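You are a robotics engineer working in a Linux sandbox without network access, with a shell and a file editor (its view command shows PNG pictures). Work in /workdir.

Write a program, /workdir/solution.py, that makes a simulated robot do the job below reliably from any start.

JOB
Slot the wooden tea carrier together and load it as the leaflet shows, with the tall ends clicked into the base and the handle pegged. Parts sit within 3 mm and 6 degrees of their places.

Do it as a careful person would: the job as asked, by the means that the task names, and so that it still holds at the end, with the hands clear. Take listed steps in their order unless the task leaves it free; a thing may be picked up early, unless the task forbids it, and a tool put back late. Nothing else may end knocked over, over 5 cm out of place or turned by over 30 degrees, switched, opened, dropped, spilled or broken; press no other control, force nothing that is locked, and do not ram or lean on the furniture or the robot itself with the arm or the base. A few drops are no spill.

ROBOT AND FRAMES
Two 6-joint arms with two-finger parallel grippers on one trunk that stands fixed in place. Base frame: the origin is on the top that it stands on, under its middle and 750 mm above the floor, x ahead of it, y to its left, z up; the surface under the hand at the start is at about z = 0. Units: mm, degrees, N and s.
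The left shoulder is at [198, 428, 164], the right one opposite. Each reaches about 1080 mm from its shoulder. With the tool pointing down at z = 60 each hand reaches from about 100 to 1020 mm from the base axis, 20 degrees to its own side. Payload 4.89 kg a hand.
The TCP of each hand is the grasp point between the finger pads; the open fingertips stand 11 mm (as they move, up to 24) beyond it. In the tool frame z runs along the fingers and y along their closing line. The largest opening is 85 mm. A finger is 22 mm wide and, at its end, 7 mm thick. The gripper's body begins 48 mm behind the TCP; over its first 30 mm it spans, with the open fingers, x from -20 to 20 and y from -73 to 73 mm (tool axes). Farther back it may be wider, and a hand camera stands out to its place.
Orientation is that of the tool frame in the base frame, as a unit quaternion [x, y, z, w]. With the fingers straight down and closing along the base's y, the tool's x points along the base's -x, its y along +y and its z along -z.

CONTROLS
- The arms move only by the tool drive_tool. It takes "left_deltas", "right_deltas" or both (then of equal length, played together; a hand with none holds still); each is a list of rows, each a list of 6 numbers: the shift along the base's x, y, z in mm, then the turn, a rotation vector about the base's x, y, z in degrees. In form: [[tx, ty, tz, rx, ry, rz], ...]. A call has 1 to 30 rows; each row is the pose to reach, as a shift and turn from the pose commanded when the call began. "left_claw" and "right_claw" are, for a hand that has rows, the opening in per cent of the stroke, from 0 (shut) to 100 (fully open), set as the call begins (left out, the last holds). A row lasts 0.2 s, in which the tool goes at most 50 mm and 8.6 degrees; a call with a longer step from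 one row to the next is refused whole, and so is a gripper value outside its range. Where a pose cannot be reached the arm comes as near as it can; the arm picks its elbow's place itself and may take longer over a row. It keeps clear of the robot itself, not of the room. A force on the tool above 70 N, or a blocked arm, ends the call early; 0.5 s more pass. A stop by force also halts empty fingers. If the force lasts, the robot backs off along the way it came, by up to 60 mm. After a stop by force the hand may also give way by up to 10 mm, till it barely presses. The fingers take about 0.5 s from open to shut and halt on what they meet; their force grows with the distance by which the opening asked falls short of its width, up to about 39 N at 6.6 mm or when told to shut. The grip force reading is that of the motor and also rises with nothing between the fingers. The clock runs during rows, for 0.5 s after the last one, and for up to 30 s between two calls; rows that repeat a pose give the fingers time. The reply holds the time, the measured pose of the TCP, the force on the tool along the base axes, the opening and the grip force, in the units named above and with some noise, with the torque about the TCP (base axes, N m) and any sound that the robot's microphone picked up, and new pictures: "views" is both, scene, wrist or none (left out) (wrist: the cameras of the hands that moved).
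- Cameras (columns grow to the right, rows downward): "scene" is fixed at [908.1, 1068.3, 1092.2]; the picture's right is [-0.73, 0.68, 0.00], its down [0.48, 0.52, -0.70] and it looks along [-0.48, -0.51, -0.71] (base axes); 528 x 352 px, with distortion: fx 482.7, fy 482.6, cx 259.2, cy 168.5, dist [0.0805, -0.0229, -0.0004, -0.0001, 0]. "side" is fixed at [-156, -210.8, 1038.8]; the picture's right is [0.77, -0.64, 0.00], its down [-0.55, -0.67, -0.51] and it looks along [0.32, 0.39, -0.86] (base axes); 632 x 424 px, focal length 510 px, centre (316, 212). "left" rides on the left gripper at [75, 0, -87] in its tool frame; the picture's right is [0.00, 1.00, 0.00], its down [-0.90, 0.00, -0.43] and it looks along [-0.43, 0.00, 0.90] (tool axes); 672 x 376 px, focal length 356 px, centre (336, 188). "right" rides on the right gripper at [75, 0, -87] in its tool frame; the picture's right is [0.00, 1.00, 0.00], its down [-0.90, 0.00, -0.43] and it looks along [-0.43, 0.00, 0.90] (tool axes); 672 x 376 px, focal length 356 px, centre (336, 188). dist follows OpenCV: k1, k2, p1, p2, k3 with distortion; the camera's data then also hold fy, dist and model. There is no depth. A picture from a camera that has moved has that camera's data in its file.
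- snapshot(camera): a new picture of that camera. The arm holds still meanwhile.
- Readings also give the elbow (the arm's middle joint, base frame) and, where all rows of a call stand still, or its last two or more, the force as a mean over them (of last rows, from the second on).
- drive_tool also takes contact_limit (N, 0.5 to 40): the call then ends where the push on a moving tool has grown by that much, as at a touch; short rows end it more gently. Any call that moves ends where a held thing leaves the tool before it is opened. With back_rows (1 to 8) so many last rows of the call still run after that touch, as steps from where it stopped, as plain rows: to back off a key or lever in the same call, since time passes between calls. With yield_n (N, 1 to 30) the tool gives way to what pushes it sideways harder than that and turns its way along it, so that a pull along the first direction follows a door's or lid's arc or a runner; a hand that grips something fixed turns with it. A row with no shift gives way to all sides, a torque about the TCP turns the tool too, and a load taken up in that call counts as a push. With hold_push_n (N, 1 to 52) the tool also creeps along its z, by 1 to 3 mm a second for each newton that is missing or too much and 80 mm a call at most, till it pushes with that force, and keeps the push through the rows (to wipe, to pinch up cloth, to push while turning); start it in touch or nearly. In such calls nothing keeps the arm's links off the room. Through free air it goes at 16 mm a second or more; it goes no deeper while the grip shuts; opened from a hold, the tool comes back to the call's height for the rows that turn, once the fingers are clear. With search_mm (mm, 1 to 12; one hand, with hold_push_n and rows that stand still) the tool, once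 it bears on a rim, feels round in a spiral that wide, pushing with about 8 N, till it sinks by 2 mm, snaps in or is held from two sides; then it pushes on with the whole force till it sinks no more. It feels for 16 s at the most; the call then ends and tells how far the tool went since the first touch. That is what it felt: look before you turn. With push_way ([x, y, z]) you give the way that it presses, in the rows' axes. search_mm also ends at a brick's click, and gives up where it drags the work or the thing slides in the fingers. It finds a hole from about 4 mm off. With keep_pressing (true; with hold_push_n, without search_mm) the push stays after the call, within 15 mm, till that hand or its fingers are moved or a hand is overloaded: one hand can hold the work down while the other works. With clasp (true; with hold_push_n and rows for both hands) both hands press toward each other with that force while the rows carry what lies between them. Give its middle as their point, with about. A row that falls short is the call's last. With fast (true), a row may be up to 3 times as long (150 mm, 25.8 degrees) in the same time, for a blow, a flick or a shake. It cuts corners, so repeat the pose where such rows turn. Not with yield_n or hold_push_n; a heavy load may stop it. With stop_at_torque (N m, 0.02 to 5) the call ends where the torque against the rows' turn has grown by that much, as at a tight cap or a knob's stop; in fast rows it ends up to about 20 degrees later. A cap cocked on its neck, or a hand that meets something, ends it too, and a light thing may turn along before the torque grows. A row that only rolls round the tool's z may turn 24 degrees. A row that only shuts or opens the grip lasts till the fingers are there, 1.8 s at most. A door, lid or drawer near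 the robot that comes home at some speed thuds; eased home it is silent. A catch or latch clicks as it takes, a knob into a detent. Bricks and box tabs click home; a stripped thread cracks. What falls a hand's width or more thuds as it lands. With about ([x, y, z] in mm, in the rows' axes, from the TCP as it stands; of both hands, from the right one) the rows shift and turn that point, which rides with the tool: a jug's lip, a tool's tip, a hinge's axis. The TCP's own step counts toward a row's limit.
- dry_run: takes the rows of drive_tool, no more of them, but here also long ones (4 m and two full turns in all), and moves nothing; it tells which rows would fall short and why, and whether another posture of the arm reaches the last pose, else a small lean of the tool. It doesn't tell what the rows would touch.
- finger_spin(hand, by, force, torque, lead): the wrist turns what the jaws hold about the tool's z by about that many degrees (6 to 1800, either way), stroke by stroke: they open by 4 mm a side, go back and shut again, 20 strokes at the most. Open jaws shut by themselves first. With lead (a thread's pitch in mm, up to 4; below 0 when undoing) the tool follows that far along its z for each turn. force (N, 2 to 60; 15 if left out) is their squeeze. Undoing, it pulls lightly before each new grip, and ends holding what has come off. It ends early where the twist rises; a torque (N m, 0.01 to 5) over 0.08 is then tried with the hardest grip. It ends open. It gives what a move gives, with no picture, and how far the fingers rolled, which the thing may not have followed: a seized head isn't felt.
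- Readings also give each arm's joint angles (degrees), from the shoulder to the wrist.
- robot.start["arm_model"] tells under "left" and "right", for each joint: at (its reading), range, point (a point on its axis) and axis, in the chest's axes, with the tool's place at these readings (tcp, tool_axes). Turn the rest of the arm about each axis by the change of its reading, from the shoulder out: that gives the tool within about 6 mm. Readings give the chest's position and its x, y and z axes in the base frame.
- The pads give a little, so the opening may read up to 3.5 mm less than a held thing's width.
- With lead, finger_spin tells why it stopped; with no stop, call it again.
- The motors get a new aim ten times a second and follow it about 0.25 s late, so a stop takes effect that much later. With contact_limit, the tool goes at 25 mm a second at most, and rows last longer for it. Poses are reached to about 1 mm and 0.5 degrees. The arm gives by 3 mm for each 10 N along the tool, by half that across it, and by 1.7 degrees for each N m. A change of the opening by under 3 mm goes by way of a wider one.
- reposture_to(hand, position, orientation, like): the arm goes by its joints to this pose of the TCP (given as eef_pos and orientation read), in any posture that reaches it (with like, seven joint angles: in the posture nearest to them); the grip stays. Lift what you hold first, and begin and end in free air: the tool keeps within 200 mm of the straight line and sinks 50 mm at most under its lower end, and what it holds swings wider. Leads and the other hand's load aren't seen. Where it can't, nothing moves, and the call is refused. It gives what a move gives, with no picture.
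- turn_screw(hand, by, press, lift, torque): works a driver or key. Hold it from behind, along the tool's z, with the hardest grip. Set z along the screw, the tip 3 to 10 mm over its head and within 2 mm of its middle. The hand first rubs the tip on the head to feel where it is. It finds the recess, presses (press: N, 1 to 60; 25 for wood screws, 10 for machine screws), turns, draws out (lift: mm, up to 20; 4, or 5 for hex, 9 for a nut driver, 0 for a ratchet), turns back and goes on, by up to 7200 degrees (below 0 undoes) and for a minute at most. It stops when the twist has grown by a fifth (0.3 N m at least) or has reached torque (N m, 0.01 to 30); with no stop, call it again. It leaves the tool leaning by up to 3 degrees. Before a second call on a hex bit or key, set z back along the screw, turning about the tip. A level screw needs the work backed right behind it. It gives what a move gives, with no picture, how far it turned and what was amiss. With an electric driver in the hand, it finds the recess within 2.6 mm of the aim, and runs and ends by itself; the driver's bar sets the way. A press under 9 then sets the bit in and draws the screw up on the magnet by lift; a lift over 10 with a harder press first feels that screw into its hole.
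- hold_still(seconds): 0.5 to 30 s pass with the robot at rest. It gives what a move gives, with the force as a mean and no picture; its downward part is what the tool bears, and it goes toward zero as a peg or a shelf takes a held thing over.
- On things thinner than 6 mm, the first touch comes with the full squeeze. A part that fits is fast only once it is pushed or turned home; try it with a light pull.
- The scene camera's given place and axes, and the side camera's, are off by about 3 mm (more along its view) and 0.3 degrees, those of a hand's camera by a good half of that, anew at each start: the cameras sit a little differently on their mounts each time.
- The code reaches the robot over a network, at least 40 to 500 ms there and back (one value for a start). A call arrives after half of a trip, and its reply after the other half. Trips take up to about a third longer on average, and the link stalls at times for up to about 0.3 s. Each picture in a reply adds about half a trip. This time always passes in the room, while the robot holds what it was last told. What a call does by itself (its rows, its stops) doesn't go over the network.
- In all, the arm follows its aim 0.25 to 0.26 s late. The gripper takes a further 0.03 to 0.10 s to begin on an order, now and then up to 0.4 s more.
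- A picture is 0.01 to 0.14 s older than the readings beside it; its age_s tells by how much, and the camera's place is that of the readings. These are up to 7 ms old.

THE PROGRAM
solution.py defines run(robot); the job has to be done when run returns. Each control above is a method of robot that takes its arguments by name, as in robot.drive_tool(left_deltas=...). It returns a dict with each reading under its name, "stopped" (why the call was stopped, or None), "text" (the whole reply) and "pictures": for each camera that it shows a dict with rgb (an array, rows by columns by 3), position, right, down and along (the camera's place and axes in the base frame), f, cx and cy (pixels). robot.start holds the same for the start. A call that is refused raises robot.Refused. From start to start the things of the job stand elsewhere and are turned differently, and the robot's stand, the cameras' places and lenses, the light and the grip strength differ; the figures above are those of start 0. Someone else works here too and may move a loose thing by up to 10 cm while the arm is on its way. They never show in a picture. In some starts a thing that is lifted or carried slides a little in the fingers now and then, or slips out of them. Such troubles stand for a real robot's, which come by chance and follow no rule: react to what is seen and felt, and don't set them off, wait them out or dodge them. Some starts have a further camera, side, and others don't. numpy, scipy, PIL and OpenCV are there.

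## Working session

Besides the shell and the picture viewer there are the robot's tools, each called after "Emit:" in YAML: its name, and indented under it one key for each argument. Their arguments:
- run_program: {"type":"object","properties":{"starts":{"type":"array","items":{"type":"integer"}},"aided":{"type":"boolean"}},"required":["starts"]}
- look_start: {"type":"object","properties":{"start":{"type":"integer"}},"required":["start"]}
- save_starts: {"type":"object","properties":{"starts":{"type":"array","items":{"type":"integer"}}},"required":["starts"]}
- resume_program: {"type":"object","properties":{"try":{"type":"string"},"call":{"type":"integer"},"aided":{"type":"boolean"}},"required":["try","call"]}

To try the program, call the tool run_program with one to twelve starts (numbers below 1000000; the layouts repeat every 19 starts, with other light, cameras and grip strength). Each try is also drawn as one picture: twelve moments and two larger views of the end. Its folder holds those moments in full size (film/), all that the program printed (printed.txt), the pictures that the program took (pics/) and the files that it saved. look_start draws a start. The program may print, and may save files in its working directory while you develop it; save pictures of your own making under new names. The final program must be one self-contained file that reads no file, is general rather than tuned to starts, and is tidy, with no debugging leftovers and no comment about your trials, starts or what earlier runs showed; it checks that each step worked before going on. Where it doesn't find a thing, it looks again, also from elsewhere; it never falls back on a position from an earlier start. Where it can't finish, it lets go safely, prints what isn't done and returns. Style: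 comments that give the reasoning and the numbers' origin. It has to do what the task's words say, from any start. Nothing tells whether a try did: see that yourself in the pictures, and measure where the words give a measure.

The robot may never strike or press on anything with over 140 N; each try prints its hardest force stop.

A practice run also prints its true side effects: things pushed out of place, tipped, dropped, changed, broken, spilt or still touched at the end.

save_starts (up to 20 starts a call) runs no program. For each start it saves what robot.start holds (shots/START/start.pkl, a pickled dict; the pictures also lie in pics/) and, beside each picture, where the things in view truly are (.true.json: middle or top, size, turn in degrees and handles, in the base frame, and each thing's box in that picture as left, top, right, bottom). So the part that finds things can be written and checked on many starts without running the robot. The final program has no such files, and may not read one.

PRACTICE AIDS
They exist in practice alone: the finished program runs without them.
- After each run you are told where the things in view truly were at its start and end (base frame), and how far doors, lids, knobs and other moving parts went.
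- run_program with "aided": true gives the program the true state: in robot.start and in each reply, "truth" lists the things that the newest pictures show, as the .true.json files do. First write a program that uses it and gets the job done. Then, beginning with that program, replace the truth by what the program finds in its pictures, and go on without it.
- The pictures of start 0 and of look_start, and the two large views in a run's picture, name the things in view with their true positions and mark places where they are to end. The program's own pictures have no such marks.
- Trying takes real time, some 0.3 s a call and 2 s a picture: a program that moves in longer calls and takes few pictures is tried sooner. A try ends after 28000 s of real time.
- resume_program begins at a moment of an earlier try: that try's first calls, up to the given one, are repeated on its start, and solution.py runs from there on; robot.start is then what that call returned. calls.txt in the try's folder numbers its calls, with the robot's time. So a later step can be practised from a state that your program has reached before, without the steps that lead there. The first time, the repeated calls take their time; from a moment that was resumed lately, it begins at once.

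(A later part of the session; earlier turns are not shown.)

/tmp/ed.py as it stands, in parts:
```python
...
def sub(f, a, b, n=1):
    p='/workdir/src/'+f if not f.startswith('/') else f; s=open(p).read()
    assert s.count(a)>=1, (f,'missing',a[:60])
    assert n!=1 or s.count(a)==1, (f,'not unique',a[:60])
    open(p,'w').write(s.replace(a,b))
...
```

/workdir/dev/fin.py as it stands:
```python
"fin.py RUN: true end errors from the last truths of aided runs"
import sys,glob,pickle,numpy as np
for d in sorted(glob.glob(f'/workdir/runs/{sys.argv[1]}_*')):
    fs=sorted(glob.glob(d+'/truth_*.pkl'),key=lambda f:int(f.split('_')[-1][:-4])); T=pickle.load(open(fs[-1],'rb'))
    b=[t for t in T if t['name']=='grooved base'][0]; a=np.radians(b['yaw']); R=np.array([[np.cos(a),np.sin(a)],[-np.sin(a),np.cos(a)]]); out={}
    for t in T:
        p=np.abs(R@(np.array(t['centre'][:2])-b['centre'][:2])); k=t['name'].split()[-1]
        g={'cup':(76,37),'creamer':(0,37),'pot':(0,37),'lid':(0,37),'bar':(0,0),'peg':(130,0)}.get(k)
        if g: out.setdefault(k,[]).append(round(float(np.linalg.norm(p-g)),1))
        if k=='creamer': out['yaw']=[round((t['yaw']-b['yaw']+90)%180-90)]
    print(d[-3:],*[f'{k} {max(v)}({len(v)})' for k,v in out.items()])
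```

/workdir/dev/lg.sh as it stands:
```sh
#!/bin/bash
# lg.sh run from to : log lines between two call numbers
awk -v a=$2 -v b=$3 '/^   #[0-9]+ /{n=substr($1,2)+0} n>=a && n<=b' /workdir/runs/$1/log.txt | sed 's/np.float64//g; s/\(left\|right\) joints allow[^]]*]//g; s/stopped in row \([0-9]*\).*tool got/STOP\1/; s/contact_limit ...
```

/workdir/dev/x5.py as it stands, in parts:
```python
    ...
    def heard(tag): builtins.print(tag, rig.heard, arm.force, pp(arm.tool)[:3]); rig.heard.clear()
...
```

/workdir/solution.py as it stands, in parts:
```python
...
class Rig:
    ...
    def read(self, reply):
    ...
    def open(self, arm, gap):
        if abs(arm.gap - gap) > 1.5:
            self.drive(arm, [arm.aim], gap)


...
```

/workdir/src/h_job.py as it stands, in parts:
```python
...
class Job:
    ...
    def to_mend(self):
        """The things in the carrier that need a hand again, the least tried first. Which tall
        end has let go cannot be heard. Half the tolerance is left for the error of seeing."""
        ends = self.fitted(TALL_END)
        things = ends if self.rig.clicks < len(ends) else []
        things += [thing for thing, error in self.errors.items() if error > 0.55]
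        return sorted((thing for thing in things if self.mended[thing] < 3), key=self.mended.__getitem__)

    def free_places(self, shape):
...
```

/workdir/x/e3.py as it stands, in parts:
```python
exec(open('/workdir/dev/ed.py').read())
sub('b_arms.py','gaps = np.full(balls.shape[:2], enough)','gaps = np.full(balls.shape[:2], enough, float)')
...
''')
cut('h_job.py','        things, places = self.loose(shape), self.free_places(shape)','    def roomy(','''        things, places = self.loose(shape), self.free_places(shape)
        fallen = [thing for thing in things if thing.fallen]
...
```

```bash
cd /workdir; python3 dev/fin.py 042 2>&1 | tail -3; dev/lg.sh 042_start127 465 492 150 | grep -v "snap" | head -34;  dev/lg.sh 042_start127 492 960 190 | grep -E "^ error|^>> mend|GRASP" | cut -c1-175
```

```text
127 bar 0.0(1) peg 1.5(2) cup 1.5(4) creamer 1.3(1) yaw -2(1) pot 2.1(1) lid 0.1(1)
 #465 t963 r 4 {'cl': 2.5} [226.6 126.7 102.9] F [-0.9 -0.2 -0.9] gap 6.1 
 #466 t964 r 2 [227.9 127.1 101.7] F [-1. 0.4 -0.8] gap 6.1 
 #467 t965 r 2 [226.9 126.5 101.7] F [-0.2 -0.3 -1. ] gap 6.1 
 #468 t967 r 7 {'cl': 2.5} [227.1 126. 96.3] F [-0.2 -0.9 0.6] gap 6.1 STOP5
 lower True [ 0.3 -0.2 0.3 0. 0.2 0.1]
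 #469 t968 r 1 {'right_claw': 15.294117647058824} [227. 126.1 96.2] F [0.4 0.5 1. ] gap 13.0 
 #470 t970 r 6 [226.9 125.9 126.2] F [-0.5 0.4 -0.1] gap 13.0 
 #471 t972 r 4 [226.9 125.7 188.2] F [-0.4 0. -1.2] gap 13.0 
 error c473 cup 2 0.4 [ 0.7 -1. 0.1 0. ] sup 0.8 TRUE [-76.6 35.7 43. ] tilt 0 yaw -75 mine-true [-0.1 0.4 0.2] tilt 0.2
>> The cup is in its place.
== step at #473 real 123s cpu 17s
GRASP cross board [315.6 78.8 8.4 87.5 0.1 0.1] left grip [-37. -0. 45. -0. 0. 180.] to base [22.2 -7.9 8. 78. 0. 0. ] drop 0
 #474 t976 l 1 {'left_claw': 28.235294117647058} [ 42.8 165.6 343.5] F [-0.3 -0.5 0.2] gap 23.7 
 #475 t981 r 17 [ 19. -200.5 641.4] F [-0.2 -0.4 -0.4] gap 13.0 
 #476 t984 l 14 [314.6 40.8 212.2] F [-0.4 -0.2 0.4] gap 23.7 
 confirm base True [ 0.8 0.7 -0.6] 0.73
 #478 t987 l 6 [314.5 42.4 95.2] F [0.9 0. 0.4] gap 23.7 
 confirm base True [ 0. 0.3 -0.2] 0.68
 #480 t989 l 2 [316. 41.7 95.4] F [-0.4 0.2 0.7] gap 23.7 
 #481 t990 l 2 [313.7 43.1 94.7] F [0.5 0.5 0.3] gap 23.7 
 #482 t991 l 2 [315.1 42.4 95.5] F [0.3 0. 0.5] gap 23.7 
 #483 t994 l 11 {'cl': 5} [315.3 42.2 54.7] F [-0.3 0. 0. ] gap 23.7 
 #484 t995 l 1 {'left_claw': 0.0} [314.8 42.3 54.8] F [-2. 0.4 0.4] gap 7.7 
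 grasped at [316.5 79.5 8.4 86.9 0.1 0.1] hold off [ 0.3 0. 0.7 -0. 0.3 0. ]
 #485 t998 l 9 {'cl': 12} [291.3 37. 55.2] F [ 0.5 -0.7 1. ] gap 8.5 
 #486 t999 l 2 [290.6 36. 54.7] F [0.3 1.9 3.5] gap 8.5 
 #487 t1000 l 1 {'left_claw': 18.823529411764707} [290.4 36.1 53.8] F [ 0.8 -0.1 -0.5] gap 16.0 
 #488 t1002 l 6 [290.2 36.2 84.2] F [ 0. -0.7 0.2] gap 16.0 
 #489 t1004 l 5 [290.1 36.2 191.3] F [-1. 0. -0.2] gap 16.0 
 confirm base True [ 0.1 -0.8 1.2] 0.71
>> The carrier is drawn to where the arms have room.
>> forced shift True [277.6 80.4 0.5 -2.5 0.1 -0.1] [263. 81.1 0. -14. 0. -0. ]
== step at #490 real 148s cpu 20s
GRASP cup [ 75. -171.9 0. -0. 0. 0. ] left grip [ 0. 24.6 79. -0. 0. 180. ] to base [ 76. -37. 18. 0. 0. 0.] drop 0
 error c525 cup 2 0.28 [-0.6 0.5 0.1 0. ] sup 0.71 TRUE [ 76.1 -36.8 43. ] tilt 0 yaw -77 mine-true [-0.6 -0.9 -0. ] tilt 0.1
GRASP cup [ -63.5 -264.6 0. -0. -0. -0. ] left grip [ 0. 24.6 79. -0. 0. 180. ] to base [76. 37. 18. 0. 0. 0.] drop 0
GRASP cup [ 53.3 -83.2 0. 0. -0. -0. ] right grip [ -0. 24.6 79. 180. 0. 180. ] to base [76. 37. 18. 0. 0. 0.] drop 0
 error c593 cup 2 0.24 [-0.6 -0.4 0.2 0. ] sup 0.77 TRUE [76.5 36.8 43. ] tilt 0 yaw 1 mine-true [-0.1 -0.4 0.2] tilt 0.0
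GRASP cup [ -75.2 -243.3 0. -176.8 0. 0. ] right grip [ 0. 24.6 79. -0. 0. 180. ] to base [-76. -37. 18. 0. 0. 0.] drop 0
 error c624 cup 2 0.1 [ 0. 0.3 0.1 -0. ] sup 0.82 TRUE [-75.5 -36.6 43. ] tilt 0 yaw 38 mine-true [-0.2 -0.4 0.1] tilt 0.1
GRASP sugar pot [ 134.1 -264.7 0. -0. -0. -0. ] right grip [ -5.2 23.9 71. -0. -15. 180. ] to base [ 0. 37. 18. 0. 0. 0.] drop 0
 error c659 sugar pot 2 0.76 [ 2. -1. 0.3 0. ] sup 0.78 TRUE [-0.1 34.9 38. ] tilt 0 yaw -43 mine-true [ 0.3 -0.2 0.3] tilt 0.1
 error c662 sugar pot 3 0.82 [ 2.2 -1.1 0.4 -0. ] sup 0.8 TRUE [-0.1 34.9 38. ] tilt 0 yaw -43 mine-true [ 0.3 -0.3 0.3] tilt 0.1
>> mend sugar pot 0.82
GRASP sugar pot [270.4 113.7 18.7 -73.5 -0.1 -0.1] right grip [ 5.2 23.9 71. -0. 15. 180. ] to base [ 0. 37. 18. -60. 0. 0.] drop 0
 error c677 sugar pot 2 0.84 [ 1.3 -2.2 -0.1 -0. ] sup 0.42 TRUE [-0.5 35.9 39. ] tilt 2 yaw -43 mine-true [-0.6 -1.1 -1.1] tilt 0.2
 error c680 sugar pot 2 0.17 [ 0. -0.4 0.3 -0. ] sup 0.41 TRUE [ 1.2 37.3 39. ] tilt 2 yaw -43 mine-true [-1.5 -0.5 -0.8] tilt 0.2
 error c685 sugar pot 2 0.62 [ 1.4 1.2 0.3 -0. ] sup 0.66 TRUE [ 2.5 36.6 38. ] tilt 0 yaw -43 mine-true [-0.8 -0.1 0.2] tilt 0.2
 error c688 sugar pot 3 0.63 [ 1.4 1.2 0.3 -0. ] sup 0.7 TRUE [ 2.5 36.6 38. ] tilt 0 yaw -43 mine-true [-0.8 -0.1 0.3] tilt 0.2
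>> mend sugar pot 0.63
GRASP sugar pot [272.3 115.1 18.7 -73.5 -0.2 -0.1] right grip [ 5.2 23.9 71. -0. 15. 180. ] to base [ 0. 37. 18. -60. 0. 0.] drop 0
 error c700 sugar pot 2 0.55 [ 1.2 1.2 0.2 -0. ] sup 0.45 TRUE [ 2.2 37.6 39. ] tilt 2 yaw -42 mine-true [-0.5 -1. -0.9] tilt 0.1
 error c703 sugar pot 2 0.55 [ 1.3 -1. 0.2 0. ] sup 0.42 TRUE [ 1.2 37.3 39. ] tilt 3 yaw -42 mine-true [-1.4 -1.9 -0.8] tilt 0.2
 error c706 sugar pot 2 0.28 [ 0.6 -0.6 -0.1 0. ] sup 0.42 TRUE [ 1. 38.3 39. ] tilt 3 yaw -42 mine-true [-1.1 -2.1 -1.1] tilt 0.2
 error c712 sugar pot 2 0.79 [-1.3 1.9 0.3 -0. ] sup 0.77 TRUE [ 0.8 39.3 38. ] tilt 0 yaw -42 mine-true [ 0.2 -0.1 0.3] tilt 0.1
 error c715 sugar pot 3 0.77 [-1.2 1.9 0.3 -0. ] sup 0.78 TRUE [ 0.9 39.3 38. ] tilt 0 yaw -42 mine-true [ 0.2 -0.2 0.3] tilt 0.2
>> mend sugar pot 0.77
GRASP sugar pot [272. 117.9 18.6 -73.5 -0.1 -0.1] right grip [ 5.2 23.9 71. -0. 15. 180. ] to base [ 0. 37. 18. -60. 0. 0.] drop 0
 error c728 sugar pot 2 0.93 [-1.6 2.3 0.3 -0. ] sup 0.45 TRUE [ 1.7 39.5 39. ] tilt 2 yaw -41 mine-true [-0.4 0. -0.8] tilt 0.2
 error c731 sugar pot 2 0.59 [ 1.4 -1. 0.1 0. ] sup 0.43 TRUE [ 0.2 37.1 39. ] tilt 2 yaw -41 mine-true [-0.3 -1.8 -1. ] tilt 0.2
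 error c734 sugar pot 2 0.23 [ 0.6 -0.3 0.1 0. ] sup 0.42 TRUE [ 1. 38.3 39. ] tilt 2 yaw -41 mine-true [-0.8 -1.9 -0.9] tilt 0.2
 error c739 sugar pot 2 0.64 [ 0.9 1.7 0.2 -0. ] sup 0.76 TRUE [ 2.3 37.6 38. ] tilt 0 yaw -40 mine-true [-0.3 -0.4 0.2] tilt 0.2
 error c742 sugar pot 3 0.64 [ 0.9 1.7 0.3 -0. ] sup 0.78 TRUE [ 2.3 37.6 38. ] tilt 0 yaw -40 mine-true [-0.4 -0.4 0.2] tilt 0.2
GRASP creamer [ 235.7 -395. 0. 4.2 -0. -0. ] left grip [ 3.6 0. 76.8 180. -15. 180. ] to base [ 0. -37. 18. -90. 0. 0.] drop 0
 error c781 creamer 2 0.3 [-0.6 0.5 0.1 -1.8] sup 0.57 TRUE [ 0.7 -35.9 46. ] tilt 0 yaw -2 mine-true [-0.1 -0.5 0.1] tilt 0.1
GRASP lid [-45.5 179.2 -0. 0. -0. -0. ] left grip [ -0. 0. 36.5 180. 0. 180. ] to sugar pot [ 0. 0. 51.5 0. 0. 0. ] drop 0
 error c818 lid 2 0.58 [-0.7 1.6 -0.2 0. ] sup 0.55 TRUE [ 1.7 38.6 74. ] tilt 0 yaw -33 mine-true [-0.1 -0.7 -0.3] tilt 0.1
 error c821 lid 3 0.6 [-0.8 1.6 -0. 0. ] sup 0.57 TRUE [ 1.7 38.6 74. ] tilt 0 yaw -33 mine-true [-0.1 -0.7 -0.1] tilt 0.1
>> mend lid 0.60
GRASP lid [ 273. 117.5 69.6 -104. -0. -0. ] left grip [ -0. 0. 36.5 180. 0. 180. ] to base [ 0. 37. 69.5 -90. 0. 0. ] drop 0
 error c835 lid 2 None [-2. 0.8 0.2 -0.2] sup 0.23 TRUE [ 1.7 38.6 74. ] tilt 0 yaw -32 mine-true [-0.7 0.6 0.2] tilt 0.2
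 error c838 lid 2 None [-0.5 0.4 0.2 -0.2] sup 0.2 TRUE [ 1.2 36.4 74. ] tilt 0 yaw -32 mine-true [-0.7 1.2 0.2] tilt 0.2
 error c843 lid 2 0.66 [ 0.9 1.7 -0.2 0. ] sup 0.51 TRUE [ 1.2 36.4 74. ] tilt 0 yaw -32 mine-true [ 0.5 -0.1 -0.3] tilt 0.1
 error c846 lid 3 0.64 [ 0.9 1.7 -0.2 -0. ] sup 0.53 TRUE [ 1.2 36.4 74. ] tilt 0 yaw -32 mine-true [ 0.5 -0.2 -0.3] tilt 0.1
>> mend lid 0.64
GRASP lid [ 272.6 115.9 69.5 -104. -0. -0.1] left grip [ -0. 0. 36.5 180. 0. 180. ] to base [ 0. 37. 69.5 -90. 0. 0. ] drop 0
 error c861 lid 2 None [ 0. 0.3 -0.1 0.3] sup 0.29 TRUE [ 1.3 36.4 74. ] tilt 0 yaw -32 mine-true [-0.7 0.7 -0.2] tilt 0.4
 error c866 lid 2 0.56 [0.4 1.6 0.1 0. ] sup 0.43 TRUE [ 1.2 36.4 74. ] tilt 0 yaw -32 mine-true [0.4 0.4 0. ] tilt 0.1
 error c869 lid 3 0.58 [ 0.3 1.7 0.1 -0. ] sup 0.47 TRUE [ 1.2 36.4 74. ] tilt 0 yaw -32 mine-true [0.5 0.3 0. ] tilt 0.1
>> mend lid 0.58
GRASP lid [ 272.8 116.3 69.8 -104. -0.1 -0. ] left grip [ -0. 0. 36.5 180. 0. 180. ] to base [ 0. 37. 69.5 -90. 0. 0. ] drop 0
 error c883 lid 2 0.56 [ 0. 1.7 -0.3 -0. ] sup 0.39 TRUE [ 2.2 36.6 74. ] tilt 0 yaw -32 mine-true [-0.4 0.5 -0.4] tilt 0.2
 error c886 lid 2 0.16 [-0.2 0.3 -0.3 0. ] sup 0.41 TRUE [ 0. 37.1 74. ] tilt 0 yaw -32 mine-true [ 0.5 0.2 -0.3] tilt 0.2
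 error c891 lid 2 0.28 [ 0.1 0.8 -0.1 -0. ] sup 0.46 TRUE [ 0. 37.1 74. ] tilt 0 yaw -32 mine-true [ 0.9 -0.1 -0.1] tilt 0.1
 error c897 handle bar 2 0.66 [-1.8 -0.2 0.8 0.2] sup 0.76 TRUE [ -2.2 0.5 113. ] tilt 0 yaw 1 mine-true [ 0.3 -0.8 0.8] tilt 0.1
 error c900 handle bar 3 0.66 [-1.8 -0.2 0.9 0.2] sup 0.78 TRUE [ -2.2 0.5 113. ] tilt 0 yaw 1 mine-true [ 0.3 -0.8 0.9] tilt 0.1
 error c900 peg 2 0 [ 1.1 0.1 1.2 -0. ] sup 0.67 TRUE [-131.5 -0.6 121. ] tilt 0 yaw -7 mine-true [0.3 0.5 1.1] tilt 0.1
 error c900 peg 2 0 [ 1.8 -0.2 0.8 0.2] sup 0.58 TRUE [128.3 0.9 121. ] tilt 0 yaw 10 mine-true [-0.1 -0.8 0.9] tilt 0.1
 error c900 cup 2 0.61 [ 1.1 -1.5 0.2 0. ] sup 0.76 TRUE [-76.5 36.2 43. ] tilt 0 yaw -74 mine-true [-0.6 -0.6 0.1] tilt 0.1
 error c903 cup 3 0.64 [ 1.2 -1.5 0.2 0. ] sup 0.77 TRUE [-76.5 36.1 43. ] tilt 0 yaw -74 mine-true [-0.6 -0.7 0.2] tilt 0.1
 error c903 cup 2 0.27 [-0.6 0.5 0.2 0. ] sup 0.76 TRUE [ 75.8 -37.3 43. ] tilt 0 yaw -77 mine-true [-0.3 -0.3 0.2] tilt 0.0
 error c903 cup 2 0.22 [-0.3 -0.6 0. -0. ] sup 0.8 TRUE [76.5 36.9 43. ] tilt 0 yaw 1 mine-true [ 0. -0.2 0.1] tilt 0.1
 error c903 cup 2 0.1 [0.1 0.2 0.2 0. ] sup 0.75 TRUE [-75.5 -36.6 43. ] tilt 0 yaw 38 mine-true [-0.2 -0.4 0.1] tilt 0.0
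 error c903 creamer 2 0.44 [-0.8 0.7 0.2 -2.6] sup 0.53 TRUE [ 0.4 -35.9 46. ] tilt 0 yaw -2 mine-true [ 0.3 -0.3 0.2] tilt 0.0
 error c903 lid 2 0.22 [ 0.3 0.5 -0.2 -0. ] sup 0.58 TRUE [ 0.4 37.1 74. ] tilt 0 yaw -32 mine-true [ 0.1 -0.5 -0.2] tilt 0.0
>> mend handle bar 0.66
GRASP handle bar [259.8 80.1 115.8 -13.3 0. 0.1] right grip [ -0. 0. 21.9 180. 0. 180. ] to base [ 0. 0. 115. 0. 0. 0.] drop 0
 error c922 handle bar 2 0.31 [-0.3 -0.3 0.8 -0.1] sup 0.7 TRUE [ 0. 0. 113.] tilt 0 yaw 0 mine-true [-0.3 -0.4 0.8] tilt 0.1
>> mend cup 0.64
GRASP cup [195.3 132.6 17.6 -88.5 0.1 0. ] right grip [ 4.6 24.6 76. 180. -15. 180. ] to base [-76. 37. 18. -75. 0. 0.] drop 0
 error c938 cup 2 0.44 [ 0.6 -1. 0.6 0. ] sup 0.7 TRUE [-76.5 36.2 43. ] tilt 1 yaw -72 mine-true [-0.3 0. 0.7] tilt 0.1
 error c941 cup 2 0.24 [ 0.6 -0. 0.4 0. ] sup 0.66 TRUE [-75.5 36.5 43. ] tilt 1 yaw -72 mine-true [-0.4 -0. 0.5] tilt 0.1
 error c946 cup 2 0.38 [1.1 0.2 0.2 0. ] sup 0.71 TRUE [-74.6 36.5 43. ] tilt 0 yaw -73 mine-true [-0.8 -0.5 0.3] tilt 0.1
```

```bash
cd /workdir; python3 - <<'E'
exec(open('/workdir/dev/ed.py').read())
sub('h_job.py','''        end has let go cannot be heard. Half the tolerance is left for the error of seeing."""
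''','''        end has let go cannot be heard. Half the tolerance is left for the error of seeing; what
        is near the tolerance itself gets twice the tries."""
''')
sub('h_job.py','''        return sorted((thing for thing in things if self.mended[thing] < 3), key=self.mended.__getitem__)
''','''        things = [thing for thing in things if self.mended[thing] < (6 if self.errors.get(thing, 0) > 0.85 else 3)]
        return sorted(things, key=self.mended.__getitem__)
''')
E
awk 'length>118{print FILENAME":"FNR}' src/*.py; ./build.sh; rm -rf src_0800; cp -r src src_0800; cp solution.py cand_0800.py; grep -c "development log" solution.py; dev/kall.sh 13 8
```

```text
3136 solution.py
0
8 49s calls 307 rows 2169 pics 113 tal:l cre:l30>T tal:l>[ 50. -87.   0.] tal:l cro:l cro:l cen:l sid:r sid:r15 han:l peg:l45 peg:l15 cup:r15 cup:r15 cup:r15 cup:l sug:r15 cre:r lid:r
13 68s calls 294 rows 2161 pics 109 tal:l tal:l>[-20. -27. -12.] tal:l cro:l cro:l cen:r sid:r sid:r han:l peg:r peg:r45 cup:l15 cup:l15 cup:l cup:l15 sug:l15 cre:l15 lid:l
```

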